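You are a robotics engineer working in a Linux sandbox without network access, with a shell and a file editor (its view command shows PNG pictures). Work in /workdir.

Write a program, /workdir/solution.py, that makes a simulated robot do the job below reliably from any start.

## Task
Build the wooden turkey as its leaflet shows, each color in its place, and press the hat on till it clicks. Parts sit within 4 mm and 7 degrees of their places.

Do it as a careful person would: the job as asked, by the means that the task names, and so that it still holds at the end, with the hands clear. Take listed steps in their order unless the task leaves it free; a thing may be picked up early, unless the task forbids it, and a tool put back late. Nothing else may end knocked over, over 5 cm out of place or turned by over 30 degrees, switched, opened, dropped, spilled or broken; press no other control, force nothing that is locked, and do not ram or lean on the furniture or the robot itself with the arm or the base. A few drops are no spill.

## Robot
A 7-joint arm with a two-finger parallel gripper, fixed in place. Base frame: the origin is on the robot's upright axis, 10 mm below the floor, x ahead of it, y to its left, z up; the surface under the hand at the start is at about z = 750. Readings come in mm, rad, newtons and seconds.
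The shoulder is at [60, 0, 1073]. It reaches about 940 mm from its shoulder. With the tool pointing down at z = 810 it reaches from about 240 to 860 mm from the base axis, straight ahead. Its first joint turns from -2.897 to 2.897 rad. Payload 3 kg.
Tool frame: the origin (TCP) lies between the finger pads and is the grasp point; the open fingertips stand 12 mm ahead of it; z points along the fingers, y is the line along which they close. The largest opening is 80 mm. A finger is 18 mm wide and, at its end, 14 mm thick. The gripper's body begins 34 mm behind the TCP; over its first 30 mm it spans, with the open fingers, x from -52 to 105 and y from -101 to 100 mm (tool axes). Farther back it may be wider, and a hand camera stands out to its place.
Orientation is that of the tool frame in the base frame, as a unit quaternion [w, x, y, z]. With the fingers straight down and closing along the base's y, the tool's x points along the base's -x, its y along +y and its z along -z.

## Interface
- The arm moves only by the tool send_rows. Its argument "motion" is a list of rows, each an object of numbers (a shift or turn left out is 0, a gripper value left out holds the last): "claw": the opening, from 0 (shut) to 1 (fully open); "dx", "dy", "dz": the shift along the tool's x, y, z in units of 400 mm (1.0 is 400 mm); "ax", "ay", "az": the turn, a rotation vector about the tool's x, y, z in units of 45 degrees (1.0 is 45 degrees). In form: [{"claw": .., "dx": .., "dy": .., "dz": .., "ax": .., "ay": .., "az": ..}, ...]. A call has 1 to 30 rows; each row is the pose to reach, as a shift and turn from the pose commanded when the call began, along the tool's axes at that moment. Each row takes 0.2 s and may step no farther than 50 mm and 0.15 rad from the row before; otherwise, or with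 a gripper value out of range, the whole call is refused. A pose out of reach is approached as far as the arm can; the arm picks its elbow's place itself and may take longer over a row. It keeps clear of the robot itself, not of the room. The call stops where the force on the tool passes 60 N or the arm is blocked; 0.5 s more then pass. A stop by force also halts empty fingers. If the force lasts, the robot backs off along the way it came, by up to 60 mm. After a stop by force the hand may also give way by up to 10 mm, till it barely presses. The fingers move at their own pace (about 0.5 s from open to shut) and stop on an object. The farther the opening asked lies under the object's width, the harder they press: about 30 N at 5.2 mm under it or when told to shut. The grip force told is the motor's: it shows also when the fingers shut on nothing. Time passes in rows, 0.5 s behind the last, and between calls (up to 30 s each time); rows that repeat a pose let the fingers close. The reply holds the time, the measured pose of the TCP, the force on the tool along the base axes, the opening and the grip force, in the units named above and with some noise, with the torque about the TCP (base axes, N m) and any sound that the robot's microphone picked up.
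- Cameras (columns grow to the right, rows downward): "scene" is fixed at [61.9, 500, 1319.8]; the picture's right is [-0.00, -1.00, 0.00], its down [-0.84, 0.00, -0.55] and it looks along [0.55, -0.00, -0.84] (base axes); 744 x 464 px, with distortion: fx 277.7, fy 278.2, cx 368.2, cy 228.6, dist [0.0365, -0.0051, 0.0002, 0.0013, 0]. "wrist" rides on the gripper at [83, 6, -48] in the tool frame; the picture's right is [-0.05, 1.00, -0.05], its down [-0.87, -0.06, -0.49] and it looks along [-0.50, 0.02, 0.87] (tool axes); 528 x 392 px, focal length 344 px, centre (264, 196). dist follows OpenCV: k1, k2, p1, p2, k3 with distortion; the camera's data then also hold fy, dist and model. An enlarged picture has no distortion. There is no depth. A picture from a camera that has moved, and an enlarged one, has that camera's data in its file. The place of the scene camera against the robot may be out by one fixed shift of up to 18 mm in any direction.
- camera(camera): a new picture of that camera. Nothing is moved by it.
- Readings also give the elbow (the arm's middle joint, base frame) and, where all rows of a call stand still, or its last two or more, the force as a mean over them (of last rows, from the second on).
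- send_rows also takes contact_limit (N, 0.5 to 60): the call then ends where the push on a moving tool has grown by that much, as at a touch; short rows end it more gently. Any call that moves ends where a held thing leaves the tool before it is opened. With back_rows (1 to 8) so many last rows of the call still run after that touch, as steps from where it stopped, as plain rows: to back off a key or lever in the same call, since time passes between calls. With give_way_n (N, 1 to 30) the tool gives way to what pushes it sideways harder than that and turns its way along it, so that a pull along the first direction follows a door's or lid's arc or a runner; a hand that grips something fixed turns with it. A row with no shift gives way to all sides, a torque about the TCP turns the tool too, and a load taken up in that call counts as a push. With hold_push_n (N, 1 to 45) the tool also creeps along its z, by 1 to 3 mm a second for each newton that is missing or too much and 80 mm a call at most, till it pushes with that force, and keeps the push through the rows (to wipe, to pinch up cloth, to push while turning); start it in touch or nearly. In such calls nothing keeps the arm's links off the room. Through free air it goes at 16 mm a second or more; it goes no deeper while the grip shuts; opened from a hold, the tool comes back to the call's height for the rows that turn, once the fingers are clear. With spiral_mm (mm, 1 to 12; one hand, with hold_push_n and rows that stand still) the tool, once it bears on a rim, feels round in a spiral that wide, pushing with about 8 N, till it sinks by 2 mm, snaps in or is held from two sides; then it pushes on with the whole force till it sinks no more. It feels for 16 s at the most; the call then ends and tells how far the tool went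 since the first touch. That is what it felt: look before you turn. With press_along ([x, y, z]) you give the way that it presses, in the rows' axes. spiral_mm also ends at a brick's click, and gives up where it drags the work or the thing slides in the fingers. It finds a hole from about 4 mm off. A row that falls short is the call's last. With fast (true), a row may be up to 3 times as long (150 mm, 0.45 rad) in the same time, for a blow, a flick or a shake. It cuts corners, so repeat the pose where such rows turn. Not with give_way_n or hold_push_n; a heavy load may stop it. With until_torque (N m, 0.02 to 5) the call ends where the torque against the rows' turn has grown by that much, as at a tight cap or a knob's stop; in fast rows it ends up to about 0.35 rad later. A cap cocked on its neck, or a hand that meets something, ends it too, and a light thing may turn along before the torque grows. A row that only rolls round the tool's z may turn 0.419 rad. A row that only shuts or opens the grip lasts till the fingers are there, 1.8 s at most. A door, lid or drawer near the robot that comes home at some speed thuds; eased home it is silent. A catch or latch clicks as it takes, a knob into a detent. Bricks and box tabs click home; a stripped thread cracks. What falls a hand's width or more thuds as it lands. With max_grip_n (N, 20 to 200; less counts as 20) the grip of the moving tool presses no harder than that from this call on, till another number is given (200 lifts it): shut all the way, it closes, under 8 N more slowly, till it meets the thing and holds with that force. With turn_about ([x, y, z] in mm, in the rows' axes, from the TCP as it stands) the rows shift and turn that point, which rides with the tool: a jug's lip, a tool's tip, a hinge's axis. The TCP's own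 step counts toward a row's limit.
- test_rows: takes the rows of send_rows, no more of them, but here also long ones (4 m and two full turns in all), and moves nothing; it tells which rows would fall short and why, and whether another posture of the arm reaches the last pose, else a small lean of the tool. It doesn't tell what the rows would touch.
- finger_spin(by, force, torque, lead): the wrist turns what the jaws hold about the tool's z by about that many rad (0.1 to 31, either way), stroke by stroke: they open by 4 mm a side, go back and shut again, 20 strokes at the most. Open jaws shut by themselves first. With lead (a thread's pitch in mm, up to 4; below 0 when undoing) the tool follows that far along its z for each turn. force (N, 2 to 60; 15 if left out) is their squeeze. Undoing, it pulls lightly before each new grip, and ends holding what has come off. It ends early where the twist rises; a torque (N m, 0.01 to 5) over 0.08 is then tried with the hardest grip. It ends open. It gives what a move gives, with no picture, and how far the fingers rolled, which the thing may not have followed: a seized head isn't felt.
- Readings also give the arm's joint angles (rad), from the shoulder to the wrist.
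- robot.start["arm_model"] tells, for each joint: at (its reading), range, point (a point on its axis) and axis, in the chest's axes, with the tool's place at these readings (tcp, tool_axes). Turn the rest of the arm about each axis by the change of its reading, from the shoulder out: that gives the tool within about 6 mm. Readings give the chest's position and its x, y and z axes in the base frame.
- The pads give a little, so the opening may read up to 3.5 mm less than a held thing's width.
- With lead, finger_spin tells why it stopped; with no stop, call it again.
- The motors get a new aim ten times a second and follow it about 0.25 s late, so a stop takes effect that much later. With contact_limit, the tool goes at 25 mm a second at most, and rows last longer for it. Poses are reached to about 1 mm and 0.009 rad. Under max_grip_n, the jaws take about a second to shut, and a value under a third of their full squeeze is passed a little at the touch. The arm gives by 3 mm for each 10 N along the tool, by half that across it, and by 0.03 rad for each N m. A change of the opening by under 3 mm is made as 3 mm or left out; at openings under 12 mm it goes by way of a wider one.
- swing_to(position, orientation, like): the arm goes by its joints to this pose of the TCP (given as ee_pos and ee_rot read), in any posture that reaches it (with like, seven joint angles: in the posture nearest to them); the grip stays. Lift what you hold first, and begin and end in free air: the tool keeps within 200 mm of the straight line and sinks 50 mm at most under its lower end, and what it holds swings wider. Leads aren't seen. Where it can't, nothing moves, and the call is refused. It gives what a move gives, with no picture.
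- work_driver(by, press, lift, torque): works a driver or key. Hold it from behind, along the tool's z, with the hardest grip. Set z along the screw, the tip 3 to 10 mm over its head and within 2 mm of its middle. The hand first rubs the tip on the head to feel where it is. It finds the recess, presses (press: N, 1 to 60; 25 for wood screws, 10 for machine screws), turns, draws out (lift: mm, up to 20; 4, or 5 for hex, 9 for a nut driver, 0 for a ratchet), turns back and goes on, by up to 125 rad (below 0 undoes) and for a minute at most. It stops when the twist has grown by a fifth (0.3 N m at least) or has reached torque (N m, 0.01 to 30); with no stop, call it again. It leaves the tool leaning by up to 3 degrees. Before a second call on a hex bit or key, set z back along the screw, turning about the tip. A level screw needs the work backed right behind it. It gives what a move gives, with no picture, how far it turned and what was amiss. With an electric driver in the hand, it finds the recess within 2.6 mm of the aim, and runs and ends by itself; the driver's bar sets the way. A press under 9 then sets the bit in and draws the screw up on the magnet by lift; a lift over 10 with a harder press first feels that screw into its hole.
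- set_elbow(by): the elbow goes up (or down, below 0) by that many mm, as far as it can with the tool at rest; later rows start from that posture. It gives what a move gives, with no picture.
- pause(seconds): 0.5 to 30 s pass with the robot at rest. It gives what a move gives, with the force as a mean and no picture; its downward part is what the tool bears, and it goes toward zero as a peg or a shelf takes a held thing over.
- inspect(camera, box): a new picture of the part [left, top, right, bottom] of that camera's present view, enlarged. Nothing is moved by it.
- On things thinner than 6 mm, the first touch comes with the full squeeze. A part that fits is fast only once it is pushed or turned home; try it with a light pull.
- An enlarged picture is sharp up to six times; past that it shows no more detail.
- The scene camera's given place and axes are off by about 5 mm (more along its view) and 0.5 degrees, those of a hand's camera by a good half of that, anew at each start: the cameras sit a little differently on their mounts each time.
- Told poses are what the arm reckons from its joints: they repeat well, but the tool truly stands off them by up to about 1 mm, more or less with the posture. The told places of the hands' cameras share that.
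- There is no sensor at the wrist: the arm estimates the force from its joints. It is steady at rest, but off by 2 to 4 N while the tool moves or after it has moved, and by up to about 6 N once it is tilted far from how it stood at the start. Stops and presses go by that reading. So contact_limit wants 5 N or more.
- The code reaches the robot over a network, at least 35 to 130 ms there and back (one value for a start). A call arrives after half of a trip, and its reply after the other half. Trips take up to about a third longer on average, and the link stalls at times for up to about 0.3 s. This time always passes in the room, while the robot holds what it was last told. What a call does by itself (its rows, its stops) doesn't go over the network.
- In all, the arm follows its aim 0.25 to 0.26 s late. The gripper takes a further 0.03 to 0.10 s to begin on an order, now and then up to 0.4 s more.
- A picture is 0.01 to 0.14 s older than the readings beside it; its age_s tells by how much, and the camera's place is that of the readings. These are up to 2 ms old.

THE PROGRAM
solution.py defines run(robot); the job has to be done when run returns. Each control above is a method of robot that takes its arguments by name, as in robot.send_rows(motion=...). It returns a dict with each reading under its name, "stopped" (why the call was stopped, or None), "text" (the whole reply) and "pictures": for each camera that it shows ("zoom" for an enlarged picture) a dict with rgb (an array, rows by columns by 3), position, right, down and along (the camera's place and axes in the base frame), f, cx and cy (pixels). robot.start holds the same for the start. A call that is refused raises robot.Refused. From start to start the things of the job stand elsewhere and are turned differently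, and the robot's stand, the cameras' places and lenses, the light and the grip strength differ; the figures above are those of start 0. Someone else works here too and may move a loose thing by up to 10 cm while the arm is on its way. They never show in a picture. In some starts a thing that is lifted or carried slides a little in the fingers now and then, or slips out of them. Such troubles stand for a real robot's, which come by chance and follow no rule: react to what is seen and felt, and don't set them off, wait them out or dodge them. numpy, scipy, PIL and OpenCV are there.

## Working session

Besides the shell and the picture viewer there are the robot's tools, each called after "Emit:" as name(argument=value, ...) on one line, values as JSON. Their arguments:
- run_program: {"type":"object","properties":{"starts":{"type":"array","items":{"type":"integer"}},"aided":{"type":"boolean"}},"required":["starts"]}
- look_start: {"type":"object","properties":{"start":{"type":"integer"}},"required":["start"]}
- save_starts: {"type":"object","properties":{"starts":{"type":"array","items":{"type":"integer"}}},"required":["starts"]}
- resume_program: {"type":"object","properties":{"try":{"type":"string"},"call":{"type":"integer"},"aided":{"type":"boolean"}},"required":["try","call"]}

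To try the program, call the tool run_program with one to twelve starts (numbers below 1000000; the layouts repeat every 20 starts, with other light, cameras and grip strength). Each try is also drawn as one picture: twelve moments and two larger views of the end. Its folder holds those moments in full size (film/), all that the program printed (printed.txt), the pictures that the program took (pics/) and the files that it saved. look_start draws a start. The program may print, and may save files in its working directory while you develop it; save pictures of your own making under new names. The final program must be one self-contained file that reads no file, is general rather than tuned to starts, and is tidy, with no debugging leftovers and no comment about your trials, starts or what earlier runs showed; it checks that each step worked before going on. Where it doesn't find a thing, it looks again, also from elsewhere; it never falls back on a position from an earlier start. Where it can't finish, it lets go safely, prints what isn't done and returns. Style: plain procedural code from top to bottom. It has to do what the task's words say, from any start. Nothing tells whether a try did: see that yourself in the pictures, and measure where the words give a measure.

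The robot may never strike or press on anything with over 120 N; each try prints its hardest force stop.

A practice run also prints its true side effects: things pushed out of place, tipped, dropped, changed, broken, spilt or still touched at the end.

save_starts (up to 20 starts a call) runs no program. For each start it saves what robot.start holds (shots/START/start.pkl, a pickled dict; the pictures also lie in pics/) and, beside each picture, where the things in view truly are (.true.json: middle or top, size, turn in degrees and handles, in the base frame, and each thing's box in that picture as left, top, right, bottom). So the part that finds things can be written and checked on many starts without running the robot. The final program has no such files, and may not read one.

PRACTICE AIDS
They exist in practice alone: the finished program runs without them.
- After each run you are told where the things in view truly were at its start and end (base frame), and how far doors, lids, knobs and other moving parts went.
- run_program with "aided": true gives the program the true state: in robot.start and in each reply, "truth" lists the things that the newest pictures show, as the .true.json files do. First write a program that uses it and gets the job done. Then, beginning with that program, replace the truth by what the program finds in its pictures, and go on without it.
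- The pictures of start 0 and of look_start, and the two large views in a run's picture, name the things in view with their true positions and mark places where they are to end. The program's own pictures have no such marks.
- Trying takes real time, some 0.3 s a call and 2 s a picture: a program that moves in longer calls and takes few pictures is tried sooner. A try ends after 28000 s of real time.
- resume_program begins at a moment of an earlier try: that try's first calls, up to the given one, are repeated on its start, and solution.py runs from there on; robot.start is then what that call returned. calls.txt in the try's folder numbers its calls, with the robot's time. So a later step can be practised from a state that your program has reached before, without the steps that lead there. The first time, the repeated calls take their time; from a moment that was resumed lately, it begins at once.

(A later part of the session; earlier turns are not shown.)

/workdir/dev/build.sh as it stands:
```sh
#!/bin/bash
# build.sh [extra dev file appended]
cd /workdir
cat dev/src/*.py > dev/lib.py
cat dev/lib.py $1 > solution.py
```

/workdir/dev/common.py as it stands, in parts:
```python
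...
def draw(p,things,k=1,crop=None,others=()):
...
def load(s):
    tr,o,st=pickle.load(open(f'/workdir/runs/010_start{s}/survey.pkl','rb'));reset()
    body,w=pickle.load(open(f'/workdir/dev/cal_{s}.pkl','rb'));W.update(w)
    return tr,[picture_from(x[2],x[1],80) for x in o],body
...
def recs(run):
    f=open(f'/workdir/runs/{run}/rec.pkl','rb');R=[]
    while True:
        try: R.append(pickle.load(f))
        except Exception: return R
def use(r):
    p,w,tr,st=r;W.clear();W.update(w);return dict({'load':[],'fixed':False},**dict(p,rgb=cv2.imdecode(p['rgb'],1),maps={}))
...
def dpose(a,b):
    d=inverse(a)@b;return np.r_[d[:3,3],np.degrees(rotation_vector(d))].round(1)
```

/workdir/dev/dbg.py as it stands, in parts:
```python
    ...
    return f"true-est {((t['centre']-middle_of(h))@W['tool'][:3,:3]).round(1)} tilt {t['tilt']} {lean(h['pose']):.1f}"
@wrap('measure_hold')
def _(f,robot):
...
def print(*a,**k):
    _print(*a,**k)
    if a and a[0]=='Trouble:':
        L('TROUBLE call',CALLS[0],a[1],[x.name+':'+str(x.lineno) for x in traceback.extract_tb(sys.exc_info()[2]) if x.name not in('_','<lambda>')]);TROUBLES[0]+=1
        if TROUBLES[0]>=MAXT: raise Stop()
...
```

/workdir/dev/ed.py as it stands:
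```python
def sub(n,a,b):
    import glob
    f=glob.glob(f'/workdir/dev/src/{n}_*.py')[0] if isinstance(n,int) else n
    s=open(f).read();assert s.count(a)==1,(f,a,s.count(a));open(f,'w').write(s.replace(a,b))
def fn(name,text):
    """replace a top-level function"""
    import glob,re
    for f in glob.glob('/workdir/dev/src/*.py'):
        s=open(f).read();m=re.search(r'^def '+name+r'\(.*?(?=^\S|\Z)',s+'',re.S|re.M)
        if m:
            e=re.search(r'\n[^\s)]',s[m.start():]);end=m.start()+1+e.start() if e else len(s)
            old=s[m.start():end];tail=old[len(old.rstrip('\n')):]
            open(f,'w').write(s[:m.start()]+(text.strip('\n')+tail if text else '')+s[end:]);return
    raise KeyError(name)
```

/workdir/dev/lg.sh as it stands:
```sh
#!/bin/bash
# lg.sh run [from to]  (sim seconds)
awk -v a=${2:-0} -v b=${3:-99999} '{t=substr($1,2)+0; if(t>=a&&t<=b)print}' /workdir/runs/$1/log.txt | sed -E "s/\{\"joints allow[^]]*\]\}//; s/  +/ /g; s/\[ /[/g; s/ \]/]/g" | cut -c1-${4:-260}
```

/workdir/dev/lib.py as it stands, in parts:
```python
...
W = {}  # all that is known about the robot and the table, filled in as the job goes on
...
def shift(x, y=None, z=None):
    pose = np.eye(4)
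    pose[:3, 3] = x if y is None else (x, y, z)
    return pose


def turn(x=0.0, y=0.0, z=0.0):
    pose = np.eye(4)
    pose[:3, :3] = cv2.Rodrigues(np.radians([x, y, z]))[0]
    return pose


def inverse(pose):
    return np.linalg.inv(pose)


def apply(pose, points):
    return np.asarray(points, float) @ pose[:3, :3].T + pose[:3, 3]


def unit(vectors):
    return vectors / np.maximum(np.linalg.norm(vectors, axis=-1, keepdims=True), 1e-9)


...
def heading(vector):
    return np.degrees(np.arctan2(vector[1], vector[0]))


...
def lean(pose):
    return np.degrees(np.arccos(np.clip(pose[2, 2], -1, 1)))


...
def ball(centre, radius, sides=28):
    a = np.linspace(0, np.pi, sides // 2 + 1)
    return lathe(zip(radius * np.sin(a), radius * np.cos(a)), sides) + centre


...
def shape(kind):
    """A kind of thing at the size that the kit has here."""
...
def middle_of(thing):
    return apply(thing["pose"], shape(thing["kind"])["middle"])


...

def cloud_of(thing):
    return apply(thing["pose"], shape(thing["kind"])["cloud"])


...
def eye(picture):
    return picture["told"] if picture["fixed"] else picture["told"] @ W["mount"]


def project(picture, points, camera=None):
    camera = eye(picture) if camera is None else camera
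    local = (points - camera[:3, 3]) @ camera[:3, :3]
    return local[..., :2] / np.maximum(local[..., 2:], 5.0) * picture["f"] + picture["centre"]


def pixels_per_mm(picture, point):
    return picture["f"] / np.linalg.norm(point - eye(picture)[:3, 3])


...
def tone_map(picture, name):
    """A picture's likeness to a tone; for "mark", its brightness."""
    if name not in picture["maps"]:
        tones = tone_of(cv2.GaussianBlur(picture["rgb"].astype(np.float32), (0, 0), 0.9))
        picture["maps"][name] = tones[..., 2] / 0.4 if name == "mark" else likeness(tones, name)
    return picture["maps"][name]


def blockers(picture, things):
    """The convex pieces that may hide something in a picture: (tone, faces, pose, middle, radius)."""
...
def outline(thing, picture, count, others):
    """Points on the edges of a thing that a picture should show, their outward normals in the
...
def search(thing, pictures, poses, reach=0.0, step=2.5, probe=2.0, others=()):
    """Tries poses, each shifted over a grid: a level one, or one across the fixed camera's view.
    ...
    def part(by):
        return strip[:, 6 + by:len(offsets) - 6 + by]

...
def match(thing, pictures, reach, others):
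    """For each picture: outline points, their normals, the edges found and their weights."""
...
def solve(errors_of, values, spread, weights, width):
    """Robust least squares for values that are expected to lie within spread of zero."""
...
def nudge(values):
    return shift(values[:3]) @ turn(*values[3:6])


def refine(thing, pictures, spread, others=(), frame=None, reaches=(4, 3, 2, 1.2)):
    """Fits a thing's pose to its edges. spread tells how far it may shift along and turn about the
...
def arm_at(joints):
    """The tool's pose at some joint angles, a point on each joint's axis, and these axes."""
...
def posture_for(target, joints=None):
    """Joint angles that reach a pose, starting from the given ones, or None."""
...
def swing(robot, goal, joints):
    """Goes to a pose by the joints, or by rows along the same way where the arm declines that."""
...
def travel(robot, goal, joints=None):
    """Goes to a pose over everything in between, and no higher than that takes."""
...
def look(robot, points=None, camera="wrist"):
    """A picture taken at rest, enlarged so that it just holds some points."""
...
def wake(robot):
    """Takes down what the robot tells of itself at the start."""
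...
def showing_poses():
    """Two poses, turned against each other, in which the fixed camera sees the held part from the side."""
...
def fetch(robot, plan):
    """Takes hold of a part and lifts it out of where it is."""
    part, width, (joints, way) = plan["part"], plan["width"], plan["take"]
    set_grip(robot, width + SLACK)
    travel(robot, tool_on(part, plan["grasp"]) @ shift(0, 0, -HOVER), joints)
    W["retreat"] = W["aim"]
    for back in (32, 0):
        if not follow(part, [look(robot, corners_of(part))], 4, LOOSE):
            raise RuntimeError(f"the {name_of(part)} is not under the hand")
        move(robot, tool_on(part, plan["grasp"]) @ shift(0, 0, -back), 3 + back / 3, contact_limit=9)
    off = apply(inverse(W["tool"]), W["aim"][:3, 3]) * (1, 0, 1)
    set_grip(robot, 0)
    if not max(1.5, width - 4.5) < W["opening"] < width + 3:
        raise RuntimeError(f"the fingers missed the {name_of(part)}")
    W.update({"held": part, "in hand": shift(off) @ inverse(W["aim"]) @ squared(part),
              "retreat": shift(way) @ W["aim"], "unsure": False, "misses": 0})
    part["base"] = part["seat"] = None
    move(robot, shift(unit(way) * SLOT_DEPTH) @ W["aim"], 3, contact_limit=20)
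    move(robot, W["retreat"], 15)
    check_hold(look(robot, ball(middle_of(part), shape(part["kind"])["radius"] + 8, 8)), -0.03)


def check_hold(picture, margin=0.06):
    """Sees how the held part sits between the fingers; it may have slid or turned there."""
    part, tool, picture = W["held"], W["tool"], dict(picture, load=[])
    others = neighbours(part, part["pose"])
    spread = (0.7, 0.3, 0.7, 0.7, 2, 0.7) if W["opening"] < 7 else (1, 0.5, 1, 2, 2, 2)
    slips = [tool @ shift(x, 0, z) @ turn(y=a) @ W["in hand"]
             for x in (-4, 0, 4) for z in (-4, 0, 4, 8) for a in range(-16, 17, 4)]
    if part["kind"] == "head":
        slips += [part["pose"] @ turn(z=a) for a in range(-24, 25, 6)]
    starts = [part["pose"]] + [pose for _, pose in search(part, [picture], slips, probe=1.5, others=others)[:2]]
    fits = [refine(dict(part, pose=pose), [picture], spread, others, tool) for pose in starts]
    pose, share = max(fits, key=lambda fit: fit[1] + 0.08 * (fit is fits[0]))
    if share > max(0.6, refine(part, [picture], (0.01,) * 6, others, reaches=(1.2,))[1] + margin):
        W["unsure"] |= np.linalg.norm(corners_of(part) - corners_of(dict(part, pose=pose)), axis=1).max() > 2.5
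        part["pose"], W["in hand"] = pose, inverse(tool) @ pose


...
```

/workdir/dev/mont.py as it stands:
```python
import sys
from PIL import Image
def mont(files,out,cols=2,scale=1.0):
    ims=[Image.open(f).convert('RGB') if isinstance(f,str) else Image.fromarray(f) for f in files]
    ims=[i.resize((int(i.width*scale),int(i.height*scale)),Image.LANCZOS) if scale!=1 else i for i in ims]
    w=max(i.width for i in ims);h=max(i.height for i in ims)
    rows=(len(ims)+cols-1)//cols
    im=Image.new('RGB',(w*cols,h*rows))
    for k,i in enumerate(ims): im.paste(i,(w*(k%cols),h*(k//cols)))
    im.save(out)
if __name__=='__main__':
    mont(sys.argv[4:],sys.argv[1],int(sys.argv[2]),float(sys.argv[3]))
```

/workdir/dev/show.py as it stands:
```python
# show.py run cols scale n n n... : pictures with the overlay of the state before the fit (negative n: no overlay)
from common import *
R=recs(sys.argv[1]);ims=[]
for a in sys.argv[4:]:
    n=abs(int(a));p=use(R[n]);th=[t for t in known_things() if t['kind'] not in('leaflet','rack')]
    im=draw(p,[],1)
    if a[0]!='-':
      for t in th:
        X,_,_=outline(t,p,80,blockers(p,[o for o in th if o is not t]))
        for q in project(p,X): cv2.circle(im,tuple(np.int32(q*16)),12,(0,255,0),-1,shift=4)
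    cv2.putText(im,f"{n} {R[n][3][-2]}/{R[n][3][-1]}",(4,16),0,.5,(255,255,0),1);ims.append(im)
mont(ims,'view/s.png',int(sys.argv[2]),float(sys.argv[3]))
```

View /workdir/view/s.png

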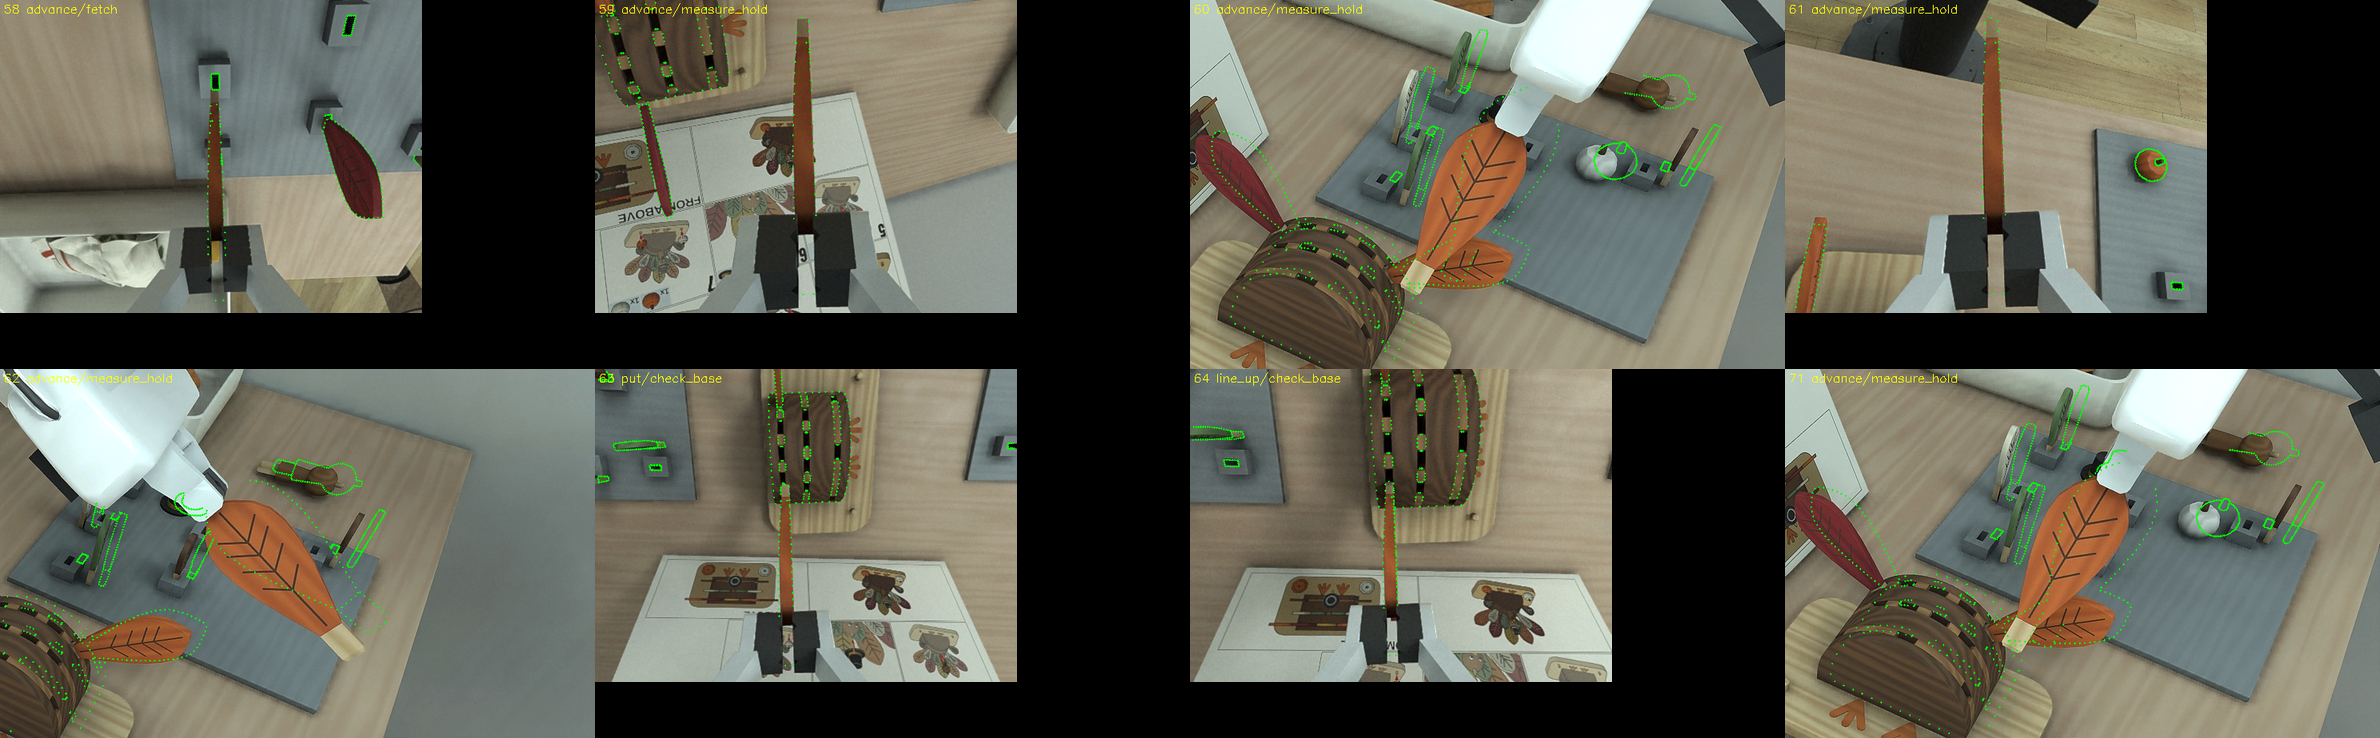

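```bash
cd /workdir && cat > dev/x1.py <<'E'
from common import *
ims=[]
for run,ns in (('022_start42',(60,62)),('022_start44',(115,117)),('022_start40',(125,127))):
  R=recs(run)
  for n in ns:
    far=dict(use(R[n]),load=[]);part=W['held']
    rough = search(part, [far], [W["tool"] @ turn(y=a) @ W["in hand"] for a in range(-24, 25, 4)], 34, 2)
    print(n,W['scene gain'],[(round(s,2),dpose(part['pose'],p)) for s,p in rough[:3]])
    print([refine(dict(part, pose=pose), [far], (5, 5, 5, 1, 5, 1), frame=W["tool"])[1] for _, pose in rough[:3]],len(outline(part,far,60,blockers(far,()))[0]))
    ims+=[draw(far,[dict(part,pose=rough[0][1])]),np.dstack([tone_map(far,part['colour'])*255]*3).astype(np.uint8)]
mont(ims,'view/s.png',4,.65)
E
python dev/x1.py
```

```text
60 [0.97 1.03 1.04] [(np.float64(0.35), array([ 20.2,  12.3, -13.3,  -0. ,  -8. ,  -0. ])), (np.float64(0.28), array([ 14.9,  12.2, -13.3,  -0. ,  -4. ,  -0. ])), (np.float64(0.23), array([ 24.5,  10.5, -10.7,  -0.1, -12. ,  -0. ]))]
[np.float32(0.25359026), np.float32(0.2715641), np.float32(0.32588598)] 55
62 [0.97 1.03 1.04] [(np.float64(0.47), array([19.9,  2.6, -4.8, -0. , -8. , -0. ])), (np.float64(0.37), array([15.2,  5.3, -4.3, -0. , -4. , -0. ])), (np.float64(0.27), array([ 25.5,   0.9,  -3.3,  -0.1, -12. ,  -0. ]))]
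[np.float32(0.15463942), np.float32(0.13786307), np.float32(0.15570115)] 60
115 [1.04 0.96 0.95] [(np.float64(0.63), array([-8.2,  5.6, -8.1, -0. ,  0. ,  0. ])), (np.float64(0.44), array([-11. ,   3.9,  -8.2,  -4. ,   0. ,  -0. ])), (np.float64(0.39), array([-5.6,  7. , -9.6,  4. , -0. ,  0. ]))]
[np.float32(0.6326503), np.float32(0.6286298), np.float32(0.63273567)] 40
117 [1.04 0.96 0.95] [(np.float64(0.82), array([-7. , 10.7,  0.2,  0. ,  0. , -0. ])), (np.float64(0.74), array([-8.7,  8.4,  0.5, -4. ,  0. , -0. ])), (np.float64(0.55), array([-5.4, 13. ,  0.1,  4. , -0. ,  0. ]))]
[np.float32(0.18345688), np.float32(0.18557131), np.float32(0.18452418)] 55
125 [0.99 1.   0.97] [(np.float64(0.56), array([-6. , -2.2, -7.7,  0. ,  0. , -0. ])), (np.float64(0.41), array([-5.2, -0.3, -7.2,  3.6,  0.2, -1.8])), (np.float64(0.4), array([-5.5, -3.7, -6.3, -3.6, -0.2,  1.8]))]
[np.float32(0.5586814), np.float32(0.538117), np.float32(0.57927984)] 34
127 [0.99 1.   0.97] [(np.float64(0.47), array([-4.4,  8.1, -3.8, -0. , -0. , -0. ])), (np.float64(0.45), array([-3.6,  9.4, -4.3,  3.6,  0.2, -1.7])), (np.float64(0.42), array([-4.3,  5.2, -2.2, -3.6, -0.2,  1.7]))]
[np.float32(0.72836477), np.float32(0.7328047), np.float32(0.7267749)] 39
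```

View /workdir/view/s.png

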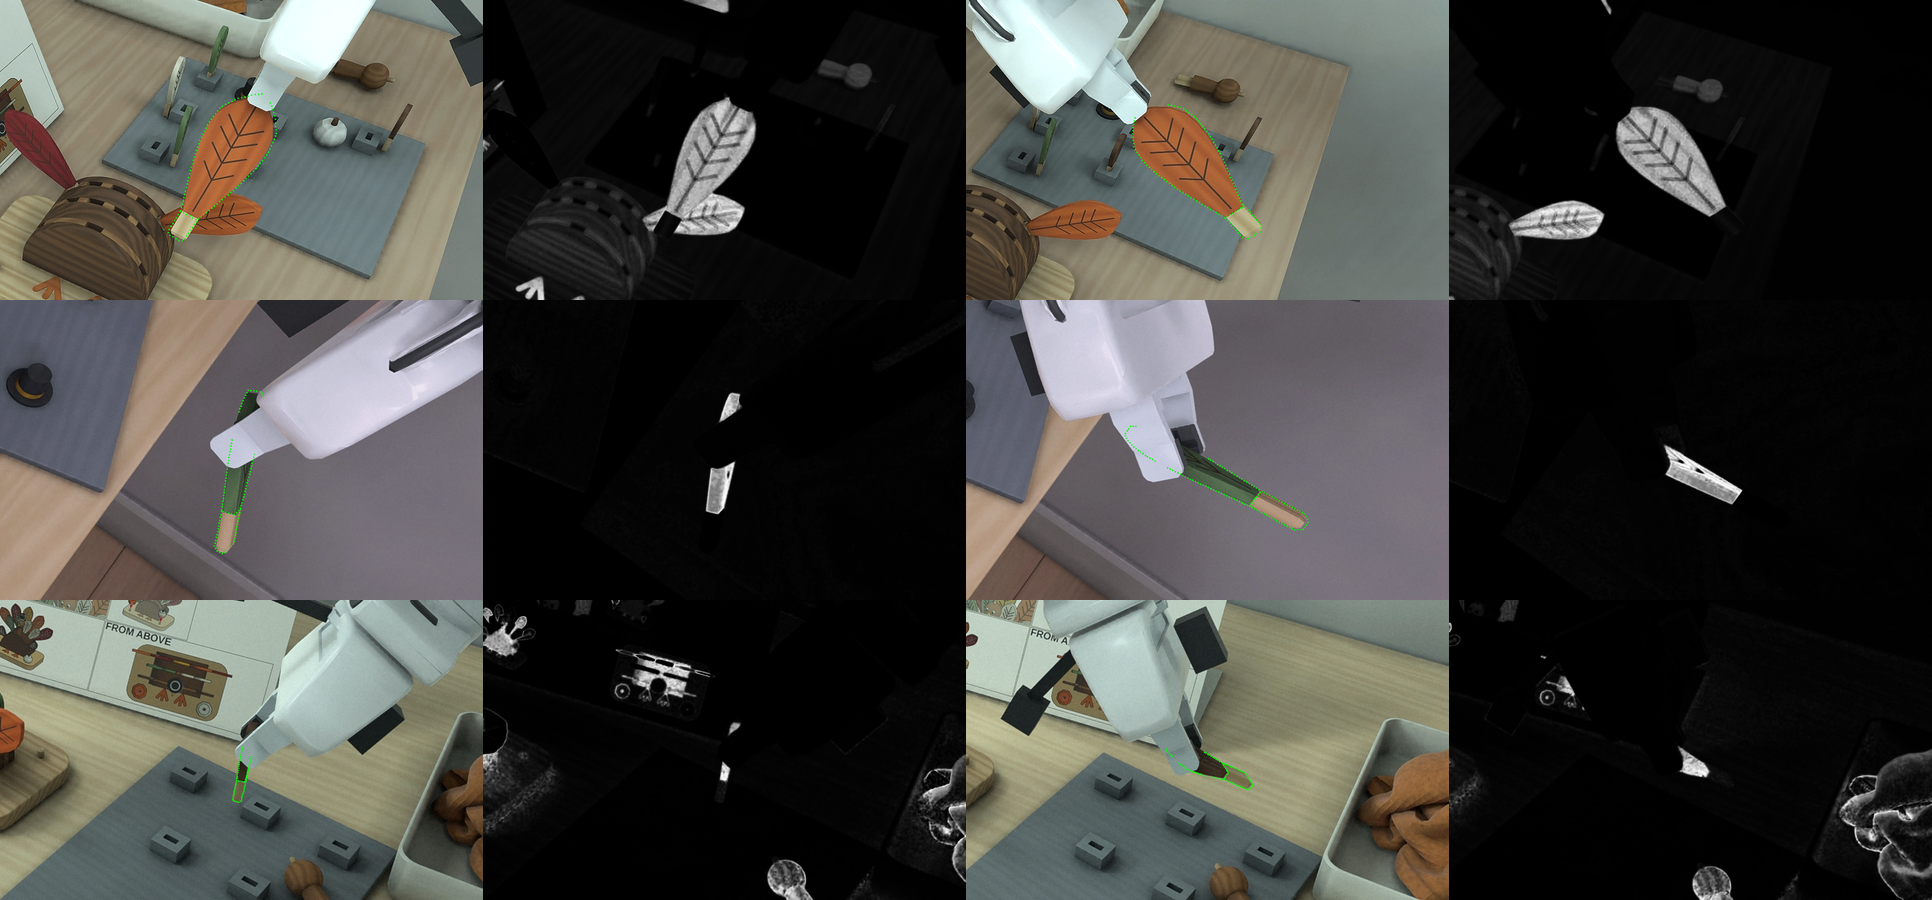

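```bash
cd /workdir/dev && cat > /tmp/e.py <<'E'
from ed import *
fn('misfit','''
def misfit(matches, motion, mount, fixed_mount=np.eye(4)):
    """How far the edges lie from the moved outline, in units of what a picture can tell."""
    errors = []
    for picture, points, normals, edges, _ in matches:
        pixels = project(picture, apply(motion, points), picture["told"] @ (fixed_mount if picture["fixed"] else mount))
        errors.append(((pixels - edges) * normals).sum(1) / (0.45 + 0.2 * pixels_per_mm(picture, points[0])))
    return np.concatenate(errors)
''')
fn('measure_hold','''
def side_view(part, picture):
    """The pose in which the fixed camera seems to show the held part, or None."""
    tool, ahead = picture["tool"], unit(middle_of(part) - eye(picture)[:3, 3])
    slips = [shift(ahead * depth) @ tool @ turned @ W["in hand"] for depth in (-16, 0, 16) for turned in slip_turns()]
    pose, share = max((refine(dict(part, pose=pose), [picture], (9, 9, 9, 2, 5, 2), frame=tool)
                       for _, pose in search(part, [picture], slips, 42, 2)[:4]), key=lambda fit: fit[1])
    return pose if share > 0.4 else None


def fit_hold(part, sights):
    """The part's pose in the hand that agrees best with all its (picture, seeming pose)."""
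    values, held = np.zeros(12), W["in hand"]
    matches = [(found, pose) for picture, pose in sights for found in match(dict(part, pose=pose), [picture], 1.5, ())]

    def errors_of(v):
        return np.concatenate([misfit([found], found[0]["tool"] @ nudge(v) @ held @ inverse(pose), W["mount"], nudge(v[6:]))
                               for found, pose in matches])

    loose = 1 if W["opening"] < 7 else 8
    for width in (40, 12, 4, 2):
        values = solve(errors_of, values, (15, loose / 2, 15, loose, 15, loose, 14, 14, 14, 0.5, 0.5, 0.5),
                       np.concatenate([found[4] for found, _ in matches]), width)
    return nudge(values) @ held


def measure_hold(robot):
    """Shows the held part to the fixed camera too, since one view can't tell a slide from a turn.
    Two poses of the hand tell the part's place in it from the error in that camera's place."""
    part, sights = W["held"], []
    W.update(retreat=None, unsure=False)
    for tool in showing_poses():
        travel(robot, tool)
        near, W["unsure"] = dict(look(robot, room_of(part, 12)), load=[]), False
        check_hold(near)
        far = dict(look(robot, room_of(part, 40), "scene"), load=[])
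        sights += [(near, part["pose"]), (far, side_view(part, far))]
    if sights and not W["unsure"] and all(pose is not None for _, pose in sights):
        W["in hand"] = fit_hold(part, sights)
        part["pose"] = W["tool"] @ W["in hand"]
''')
sub(6,'''def check_hold(picture''','''def slip_turns():
    """How a part may have turned between the fingers, in the tool's frame."""
    rocks = (0,) if W["opening"] < 7 else (-12, 0, 12)
    return [turn(x=rock) @ turn(y=a) for a in range(-20, 21, 4) for rock in rocks]


def check_hold(picture''')
sub(6,'''check_hold(look(robot, ball(middle_of(part), shape(part["kind"])["radius"] + 8, 8)), -0.03)''','''check_hold(look(robot, room_of(part, 8)), -0.03)''')
sub(1,'''def cloud_of(''','''def room_of(thing, margin):
    return ball(middle_of(thing), shape(thing["kind"])["radius"] + margin, 8)


def cloud_of(''')
E
PYTHONPATH=$PYTHONPATH:. python /tmp/e.py; cd ..; dev/build.sh dev/dbg.py; cat > dev/x1.py <<'E'
from common import *
for run in ('022_start42','022_start44','022_start40'):
  R=recs(run);ns=[n for n,r in enumerate(R) if r[0]['fixed']]
  for a,b in zip(ns[::2],ns[1::2]):
    sights=[];t0=time.time()
    for n in (a,b):
      near=dict(use(R[n-1]),load=[]);far=dict(use(R[n]),load=[]);part=W['held']
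      sights+=[(near,near['tool']@W['in hand']),(far,side_view(part,far))]
    if any(p is None for _,p in sights): print('none');continue
    g=fit_hold(part,sights);d=dpose(np.eye(4),g@inverse(W['in hand']));part['pose']=W['tool']@g
    t=min(R[b][2],key=lambda t:np.linalg.norm(t['centre']-middle_of(part)))
    print(run,b,d,f"true-est {((t['centre']-middle_of(part))@W['tool'][:3,:3]).round(1)} tilt {t['tilt']} {lean(part['pose']):.1f}",round(time.time()-t0,1))
E
python dev/x1.py
```

```text
Traceback (most recent call last):
  File "/workdir/dev/x1.py", line 8, in <module>
    sights+=[(near,near['tool']@W['in hand']),(far,side_view(part,far))]
                                ~^^^^^^^^^^^
KeyError: 'in hand'
```

```bash
cd /workdir && sed -i "s/if r\[0\]\['fixed'\]\]/if r[0]['fixed']][1:]/" dev/x1.py && python dev/x1.py
```

```text
022_start42 62 [ 4.7 -0.1 13.4  0.  -6.7  0.2] true-est [ 0.1  0.1 -0.2] tilt 62 61.4 0.5
022_start42 68 [ 4.5 -0.1 13.5  0.2 -6.7  0.3] true-est [0.1 0.5 0.6] tilt 61 61.3 0.5
022_start42 73 [ 1.3 -0.2  5.6 -0.1 -2.6  0.3] true-est [ 0.4  1.  -0.4] tilt 61 61.6 0.5
022_start42 79 [ 1.6 -0.1  5.5 -0.2 -2.5  0.3] true-est [-0.   0.5  0.1] tilt 62 61.8 0.5
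022_start42 85 [ 1.1 -0.2  5.2 -0.1 -2.5  0.3] true-est [-0.2  1.   0.6] tilt 61 61.7 0.5
022_start42 91 [ 1.2 -0.1  5.5 -0.2 -2.5  0.3] true-est [-0.4  0.5 -0.4] tilt 62 61.7 0.5
022_start44 117 [-0.9 -0.1  1.7 -0.2  0.3 -0.3] true-est [0.5 0.1 0.4] tilt 102 101.6 0.9
022_start44 140 [-0.6 -0.1  1.7 -0.1  0.  -0.4] true-est [-0.2 -0.2 -0.1] tilt 102 101.7 0.9
022_start40 127 [-0.  -0.  -0.   0.   0.1 -0.1] true-est [-1.4  0.6  0.3] tilt 63 63.4 0.8
```

```bash
cd /workdir && dev/lg.sh 022_start42 436 700 230; python - <<'E'
import sys;sys.path.insert(0,'dev')
from common import *
R=recs('022_start42');print([n for n,r in enumerate(R) if 'fetch' in r[3]][-6:],len(R))
E
python dev/show.py 022_start42 3 0.8 113 115 116 136 138 139; ls runs/022_start42/film
```

```text
[438|56] TROUBLE call 312 the orange large slipped out of the fingers ['run:1670', 'build:1625', 'advance:1578', 'measure_hold:1406', 'travel:737', 'swing:718', 'note:663']
[467|56] mv [1.3 -1. -0.1] F [2.6 -0.9 -0.9] None 
[496|58] follow body [108, 109, 110, 111] [0.9, 0.9] [0.4 -0.1 0.8 0. 0. -0.2] 
[496|58] follow red large [108, 109, 110, 111] [0.86, 0.98] [-0.7 -0. 0.1 -1.4 3.2 0.1] 
[496|58] follow orange large [108, 109, 110, 111] [0.98, 0.98] [-0.5 -0.4 -0. -1.9 2.8 0.3] 
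[496|60] find large orange 0.55 (array([470., 157., 743.]), 90)
[496|60] ADV call 368
[511|60] EXAMINE orange large 114 [0.88] [0.2 -0.4 -0.5 -1.4 -0.2 -4.8] at [469.5 157.9 744.] lean 89.0
[511|61] FETCH call 377 orange large cost 6.5 w 35.9 tilt 14 to body
[519|61] follow orange large [115] [0.96, 0.96] [-0.1 -0.2 0.4 1. 0.2 1.7] 
[522|61] follow orange large [116] [0.97, 0.97] [-0.1 -1. -0.2 -0.4 -0. 1.7] 
[525|61] mv [0.6 -0.3 1.1] F [1.5 -1. 0.6] stopped in row 11: the force on the tool changed by as much as was ask 
[525|61] TROUBLE call 386 a move fell short (stopped in row 11: the force on the tool changed by as much as was asked; the commanded pose now lies on the row's line, as far along as the tool got) ['run:1670', 'build:1625', 'advanc
[559|61] mv [0.8 -1. 0.3] F [2.5 -0.8 -0.9] None 
[590|63] follow body [131, 132, 133, 134] [0.88, 0.88] [0.2 -0.1 0.5 0. 0. -0.1] 
[590|63] follow red large [131, 132, 133, 134] [0.79, 0.97] [-0.7 -0.2 0. -1.5 3.2 -0.] 
[590|63] follow orange large [131, 132, 133, 134] [0.98, 0.98] [-0.6 -0.4 -0. -1.8 2.9 0.3] 
[590|63] ADV call 443
[603|63] EXAMINE orange large 137 [0.9] [0.5 -0.7 -0.5 -1.7 -0.4 -4.9] at [469.8 157.8 743.8] lean 88.9
[603|64] FETCH call 452 orange large cost 31.0 w 21.4 tilt 14 to body
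[611|64] follow orange large [138] [0.96, 0.96] [0. 0.7 0.2 1.4 0.1 2.] 
[614|64] follow orange large [139] [0.96, 0.96] [-0.3 -1.1 0. -0.4 0. 2.1] 
[617|64] mv [0.8 -0.7 2.2] F [2.8 0. 3.1] None 
[618|64] TROUBLE call 462 the fingers missed the orange large ['run:1670', 'build:1625', 'advance:1594', 'fetch:1374']
[618|64] END
[57, 58, 115, 116, 138, 139] 140
00_0s.png
01_29s.png
02_65s.png
03_91s.png
04_115s.png
05_175s.png
06_221s.png
07_273s.png
08_340s.png
09_420s.png
10_518s.png
11_618s.png
```

View /workdir/view/s.png

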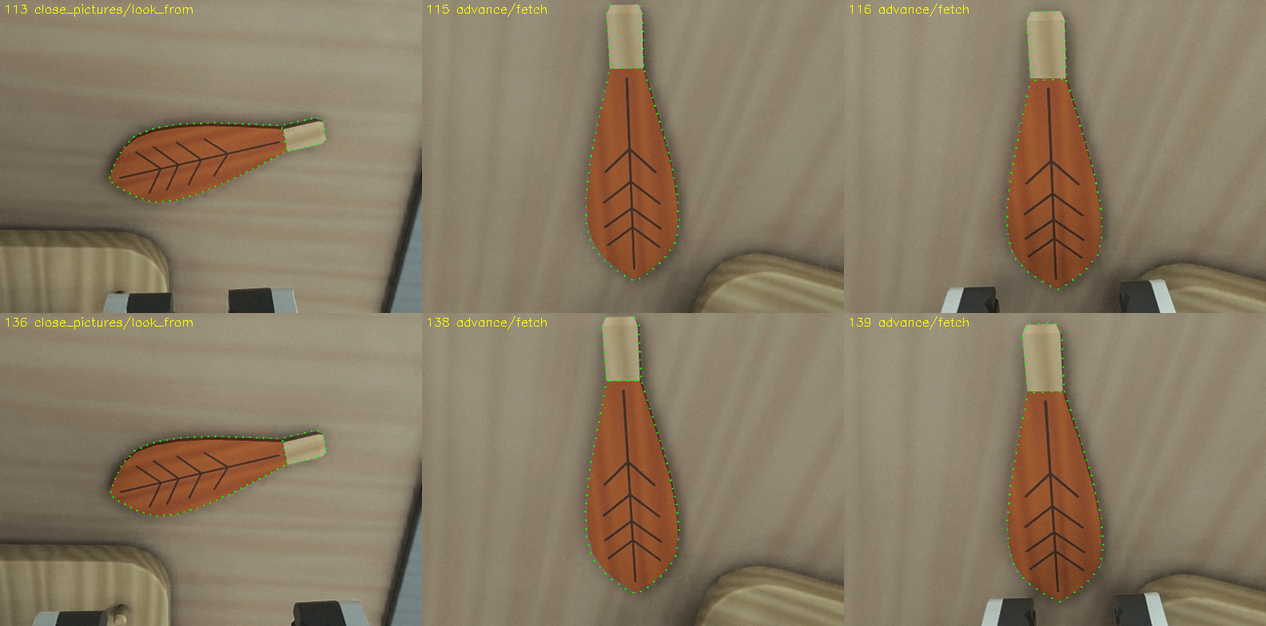

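```bash
cd /workdir && dev/lg.sh 022_start44 490 545 330; cat > dev/x1.py <<'E'
from why import *
import glob
print(sorted(int(f.split('_')[-1][:-4]) for f in glob.glob('runs/022_start44/w_*.pkl')))
st=pickle.load(open('shots/4/start.pkl','rb'));print(np.array(st['arm_model']['range']).T)
R=recs('022_start44')
for n in range(88,98):
    w=R[n][1];print(n,R[n][3][-2:],w['joints'],w['tool'][:3,3],w['tool'][:3,2])
E
python dev/x1.py; sed -n 360,370p runs/022_start44/calls.txt
```

```text
[501|71] follow holder [89, 90, 91] [0.91, 0.91] [-0.6 0. 0. -0. -0. -0.2] 
[501|71] follow holder [89, 90, 91] [0.92, 0.92] [-0.3 0.4 -0.2 -0. 0. 0.1] 
[501|71] follow holder [89, 90, 91] [0.92, 0.92] [-0.6 0.2 0.3 -0. -0. 0.] 
[501|71] EXAMINE green small 91 [0.92, 0.92] [0.4 -0.2 -2.4 0.1 -0. -0.3] at [201. 578.2 792.8] lean 0.1
[501|72] FETCH call 337 green small cost 2.8 w 32.9 tilt 44 to body
[508|72] follow green small [92] [0.95, 0.95] [0.4 -1. 0. 0.2 -0.1 0.1] 
[511|72] follow green small [93] [0.95, 0.95] [-0.3 -0.5 -0.3 -0.4 -0.1 -0.1] 
[519|72] hold 94 [0.93, 0.93, 0.92, 0.94] [-0.3 0.8 0.1 0.5 0.2 0.1] w 31.5 
[519|72] PUT call 350 green small cost 2.8 to body
[519|72] REFUSED swing_to it found no way there; nothing moved [481.85685167549957, 557.5839548136875, 962.7652522424712] [1.2733206952628373, 1.0852042988437496, -0.3021764447789115, 0.7925037588287835, -0.5123536581470792, 1.828417961870956, 1.3257907000570823]
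[538|73] hold 95 [0.95, 0.88, 0.94, 0.95] [0. -0. 0. -0. 0. -0.] w 31.5 
[538|73] follow body [95] [0.77, 0.77] [-0.5 -1.4 0.1 0. 0. -0.6] 
[541|73] mv [-4.3 -8.9 20.7] F [-1.6 -1.3 0.2] None {'out of reach, approached as far as the arm can': 'row 7 (row 7: the arm is stretched; short by 4.0 mm and 0.0 rad)'}
[541|73] TROUBLE call 368 a move fell short (None) ['run:1670', 'build:1625', 'advance:1596', 'put:1517', 'move:682']
[86, 108, 122, 144, 159, 181, 195, 217, 231, 253, 279, 314, 328, 350, 425, 435, 498, 508]
[[-2.86 -1.73 -2.86  0.1  -2.86 -0.58 -3.65]
 [ 2.86  1.73  2.86  3.04  2.86  3.12  2.08]]
88 ['line_up', 'check_base'] [ 1.28  0.44  0.05  2.05 -0.04  0.64 -1.24] [200.8 577.8 858.7] [ 0. -0. -1.]
89 ['close_pictures', 'look_from'] [ 1.43  0.24 -0.01  2.16 -0.14  0.69  1.24] [157.7 563.4 927.9] [ 0.1   0.03 -0.99]
90 ['close_pictures', 'look_from'] [ 1.26  0.36  0.07  1.91 -0.01  1.04  0.1 ] [200.5 570.1 935.5] [-0.06 -0.16 -0.98]
91 ['close_pictures', 'look_from'] [ 1.18  0.23  0.08  2.19  0.11  0.67 -1.03] [230.1 541.8 927.7] [-0.06  0.08 -0.99]
92 ['advance', 'fetch'] [ 1.22  1.16  0.08  0.77  0.1   1.96 -2.89] [223.3 615.7 858.2] [-0.35 -0.6  -0.72]
93 ['advance', 'fetch'] [ 1.21  1.06  0.09  1.    0.1   1.83 -2.9 ] [213.6 600.1 837.6] [-0.35 -0.6  -0.72]
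94 ['advance', 'fetch'] [ 1.21  0.9   0.09  1.2   0.11  1.79 -2.9 ] [202.6 581.4 874.1] [-0.35 -0.6  -0.72]
95 ['put', 'check_base'] [ 1.55  1.27 -1.02  0.83  0.09  1.76  1.11] [481.5 557.5 962.5] [ 0.38 -0.71 -0.59]
96 ['survey', 'look_from'] [ 0.15 -0.57  0.    2.6   0.    1.15 -0.  ] [ 415.4   54.4 1078.6] [-0.03 -0.   -1.  ]
97 ['survey', 'look_from'] [ 0.45 -0.56  0.02  2.59  0.01  1.15  0.04] [ 384.1  166.3 1078.6] [-0.03 -0.01 -1.  ]
360 531.5 s send_rows
361 532.7 s send_rows
362 533.9 s send_rows
363 535.0 s send_rows
364 536.2 s send_rows
365 537.3 s send_rows
366 538.4 s pause
367 538.4 s inspect
368 541.1 s send_rows
369 542.6 s pause
370 544.8 s send_rows
```

```bash
cd /workdir && cat > dev/reach.py <<'E'

def run(robot):
    np.set_printoptions(precision=2,suppress=True,linewidth=200)
    wake(robot);W['table']=745
    b=heading(W['tool'][:3,3])
    for tilt,az,z in ((0,0,1050),(35,180,1000),(55,180,1000),(55,120,1000),(50,90,1000),(30,0,1050)):
        R=turn(z=b+az)@turn(y=180-tilt)@turn(z=0 if az<100 else 180)
        r=520-200*np.sin(np.radians(tilt))*(az>100)
        T=shift(apply(turn(z=b),(r,0,z)))@R
        swing(robot,T,posture_for(T))
        d=R[:3,:3].T@apply(turn(z=b),(1,0,0))
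        rep=robot.test_rows(motion=[dict(zip(('dx','dy','dz'),(d*(k+1)*15/400).tolist())) for k in range(30)])
        import re
        print(tilt,az,z,rep['text'][:420].replace('\n',' '))
        for lo in (.5,.62,.7,.8):
            W['arm']['range'][3,0]=lo;j=W['joints'];last=None
            for k in range(0,450,3):
                j2=posture_for(shift(apply(turn(z=b),(k,0,0)))@T,j)
                if j2 is None: break
                j=j2
            P=arm_at(j)[1];print('   ',lo,round((k-3)/15,1),j,round(np.linalg.norm(P[5]-P[1]),1))
        W['arm']['range'][3,0]=.62
E
dev/build.sh dev/reach.py
```

```text
(no output)
```

Emit:
run_program(starts=[44], aided=true)

```text
start 44: the program ran to its end; ended at 19 s after 12 calls; force stops 0; side effects: none; picture: runs/023_start44/film.png
truly, at the start (base frame, mm): turkey body middle [423.0, 499.0, 790.0], turned -120.0 degrees; large red feather middle [290.0, 646.0, 810.0], turned -31.0 degrees; large orange feather middle [217.0, 688.0, 810.0], turned -31.0 degrees; large yellow feather middle [145.0, 731.0, 810.0], turned -31.0 degrees; large red feather middle [129.0, 623.0, 810.0], turned -31.0 degrees; large orange feather middle [202.0, 579.0, 810.0], turned -31.0 degrees; small green feather middle [613.0, 302.0, 791.0], turned 165.0 degrees; small cream feather middle [658.0, 403.0, 791.0], turned -17.0 degrees; small green feather middle [701.0, 167.0, 791.0], turned -15.0 degrees; small cream feather middle [48.0, 545.0, 791.0], turned -31.0 degrees; turkey wing middle [605.0, 382.0, 782.0], turned -34.0 degrees; turkey wing middle [761.0, 348.0, 782.0], turned -25.0 degrees; turkey head middle [756.0, 272.0, 762.0], turned 159.0 degrees; orange pumpkin middle [169.0,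 469.0, 766.0], turned -136.0 degrees; white pumpkin middle [692.0, 341.0, 766.0], turned 89.0 degrees; turkey hat middle [575.0, 218.0, 761.0], turned 26.0 degrees
truly, at the end (base frame, mm): turkey body middle [423.0, 499.0, 790.0], turned -120.0 degrees; large red feather middle [290.0, 646.0, 810.0], turned -31.0 degrees; large orange feather middle [217.0, 688.0, 810.0], turned -31.0 degrees; large yellow feather middle [145.0, 731.0, 810.0], turned -31.0 degrees; large red feather middle [129.0, 623.0, 810.0], turned -31.0 degrees; large orange feather middle [202.0, 579.0, 810.0], turned -31.0 degrees; small green feather middle [613.0, 302.0, 791.0], turned 165.0 degrees; small cream feather middle [658.0, 403.0, 791.0], turned -17.0 degrees; small green feather middle [701.0, 167.0, 791.0], turned -15.0 degrees; small cream feather middle [48.0, 545.0, 791.0], turned -31.0 degrees; turkey wing middle [605.0, 382.0, 782.0], turned -34.0 degrees; turkey wing middle [761.0, 348.0, 782.0], turned -25.0 degrees; turkey head middle [756.0, 272.0, 762.0], turned 159.0 degrees; orange pumpkin middle [169.0, 469.0, 766.0], turned -136.0 degrees; white pumpkin middle [692.0, 341.0, 766.0], turned 89.0 degrees; turkey hat middle [575.0, 218.0, 761.0], turned 26.0 degrees
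rt: row 22, 23, 24, 25, 26, 27, 28, 29, 30 (row 22: the arm is stretched; short by 11.0 mm and 0.0 rad; no clear posture reaches the last pose from here)
    0.5 21.2 [0.42 0.99 0.   0.59 0.   1.56 0.03] 718.0
    0.62 21.0 [0.42 0.94 0.   0.69 0.   1.52 0.03] 715.1
    0.7 20.8 [0.42 0.9  0.   0.75 0.   1.49 0.03] 712.2
    0.8 20.6 [0.42 0.87 0.   0.8  0.   1.47 0.03] 709.3
35 180 1000 would fall short: row 21, 22, 23, 24, 25, 26, 27, 28, 29, 30 (row 21: the arm is stretched; short by 8.0 mm and 0.0 rad; no clear posture reaches the last pose from here)
    0.5 20.4 [0.42 1.03 0.01 0.62 0.01 2.11 0.03] 717.2
    0.62 20.4 [0.42 1.03 0.01 0.62 0.01 2.11 0.04] 717.2
    0.7 20.2 [0.42 0.98 0.01 0.71 0.01 2.07 0.03] 714.3
    0.8 19.8 [0.42 0.92 0.01 0.82 0.01 2.02 0.03] 708.5
55 180 1000 would fall short: row 20, 21, 22, 23, 24, 25, 26, 27, 28, 29, 30 (row 20: the arm is stretched; short by 11.0 mm and 0.0 rad; no clear posture reaches the last pose from here)
    0.5 19.2 [0.41 1.06 0.01 0.63 0.03 2.41 0.05] 717.1
    0.62 19.2 [0.41 1.06 0.02 0.63 0.02 2.41 0.05] 717.1
    0.7 19.0 [0.41 1.02 0.01 0.71 0.02 2.37 0.04] 714.2
    0.8 18.6 [0.41 0.96 0.01 0.82 0.03 2.32 0.04] 708.3
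55 120 1000 would fall short: row 27, 28, 29, 30 (row 27: the arm is stretched; short by 11.0 mm and 0.0 rad; no clear posture reaches the last pose from here; it does with the tool turned by [0.244, -0.175, -0.436] rad about the base axes)
    0.5 26.2 [0.09 1.14 0.33 0.61 0.5  1.98 1.04] 717.6
    0.62 26.0 [0.08 1.09 0.32 0.69 0.5  1.95 1.02] 714.9
    0.7 25.8 [0.07 1.06 0.32 0.75 0.51 1.93 1.01] 712.3
    0.8 25.6 [0.04 1.04 0.37 0.8  0.47 1.9  1.01] 709.4
50 90 1000 would fall short: row 22, 23, 24, 25, 26, 27, 28, 29, 30 (row 22: the arm is stretched; short by 3.0 mm and 0.0 rad; no clear posture reaches the last pose from here)
    0.5 21.8 [ 0.1   1.19  0.39  0.56  0.51  1.55 -1.73] 718.5
    0.62 21.6 [ 0.08  1.13  0.38  0.66  0.52  1.51 -1.76] 715.9
    0.7 21.4 [ 0.07  1.09  0.38  0.73  0.53  1.49 -1.77] 713.2
    0.8 21.0 [ 0.05  1.04  0.38  0.83  0.55  1.45 -1.8 ] 707.9
30 0 1050 would fall short: row 29, 30 (row 29: the arm is stretched; short by 10.0 mm and 0.0 rad; no clear posture reaches the last pose from here)
    0.5 28.4 [ 0.42  1.13 -0.01  0.52 -0.01  0.97  0.03] 719.1
    0.62 28.2 [ 0.42  1.05 -0.01  0.66 -0.01  0.91  0.03] 716.1
    0.7 28.0 [ 0.42  1.01 -0.01  0.73 -0.01  0.87  0.03] 713.2
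    0.8 27.6 [ 0.42  0.96 -0.01  0.83 -0.01  0.83  0.03] 707.4
```

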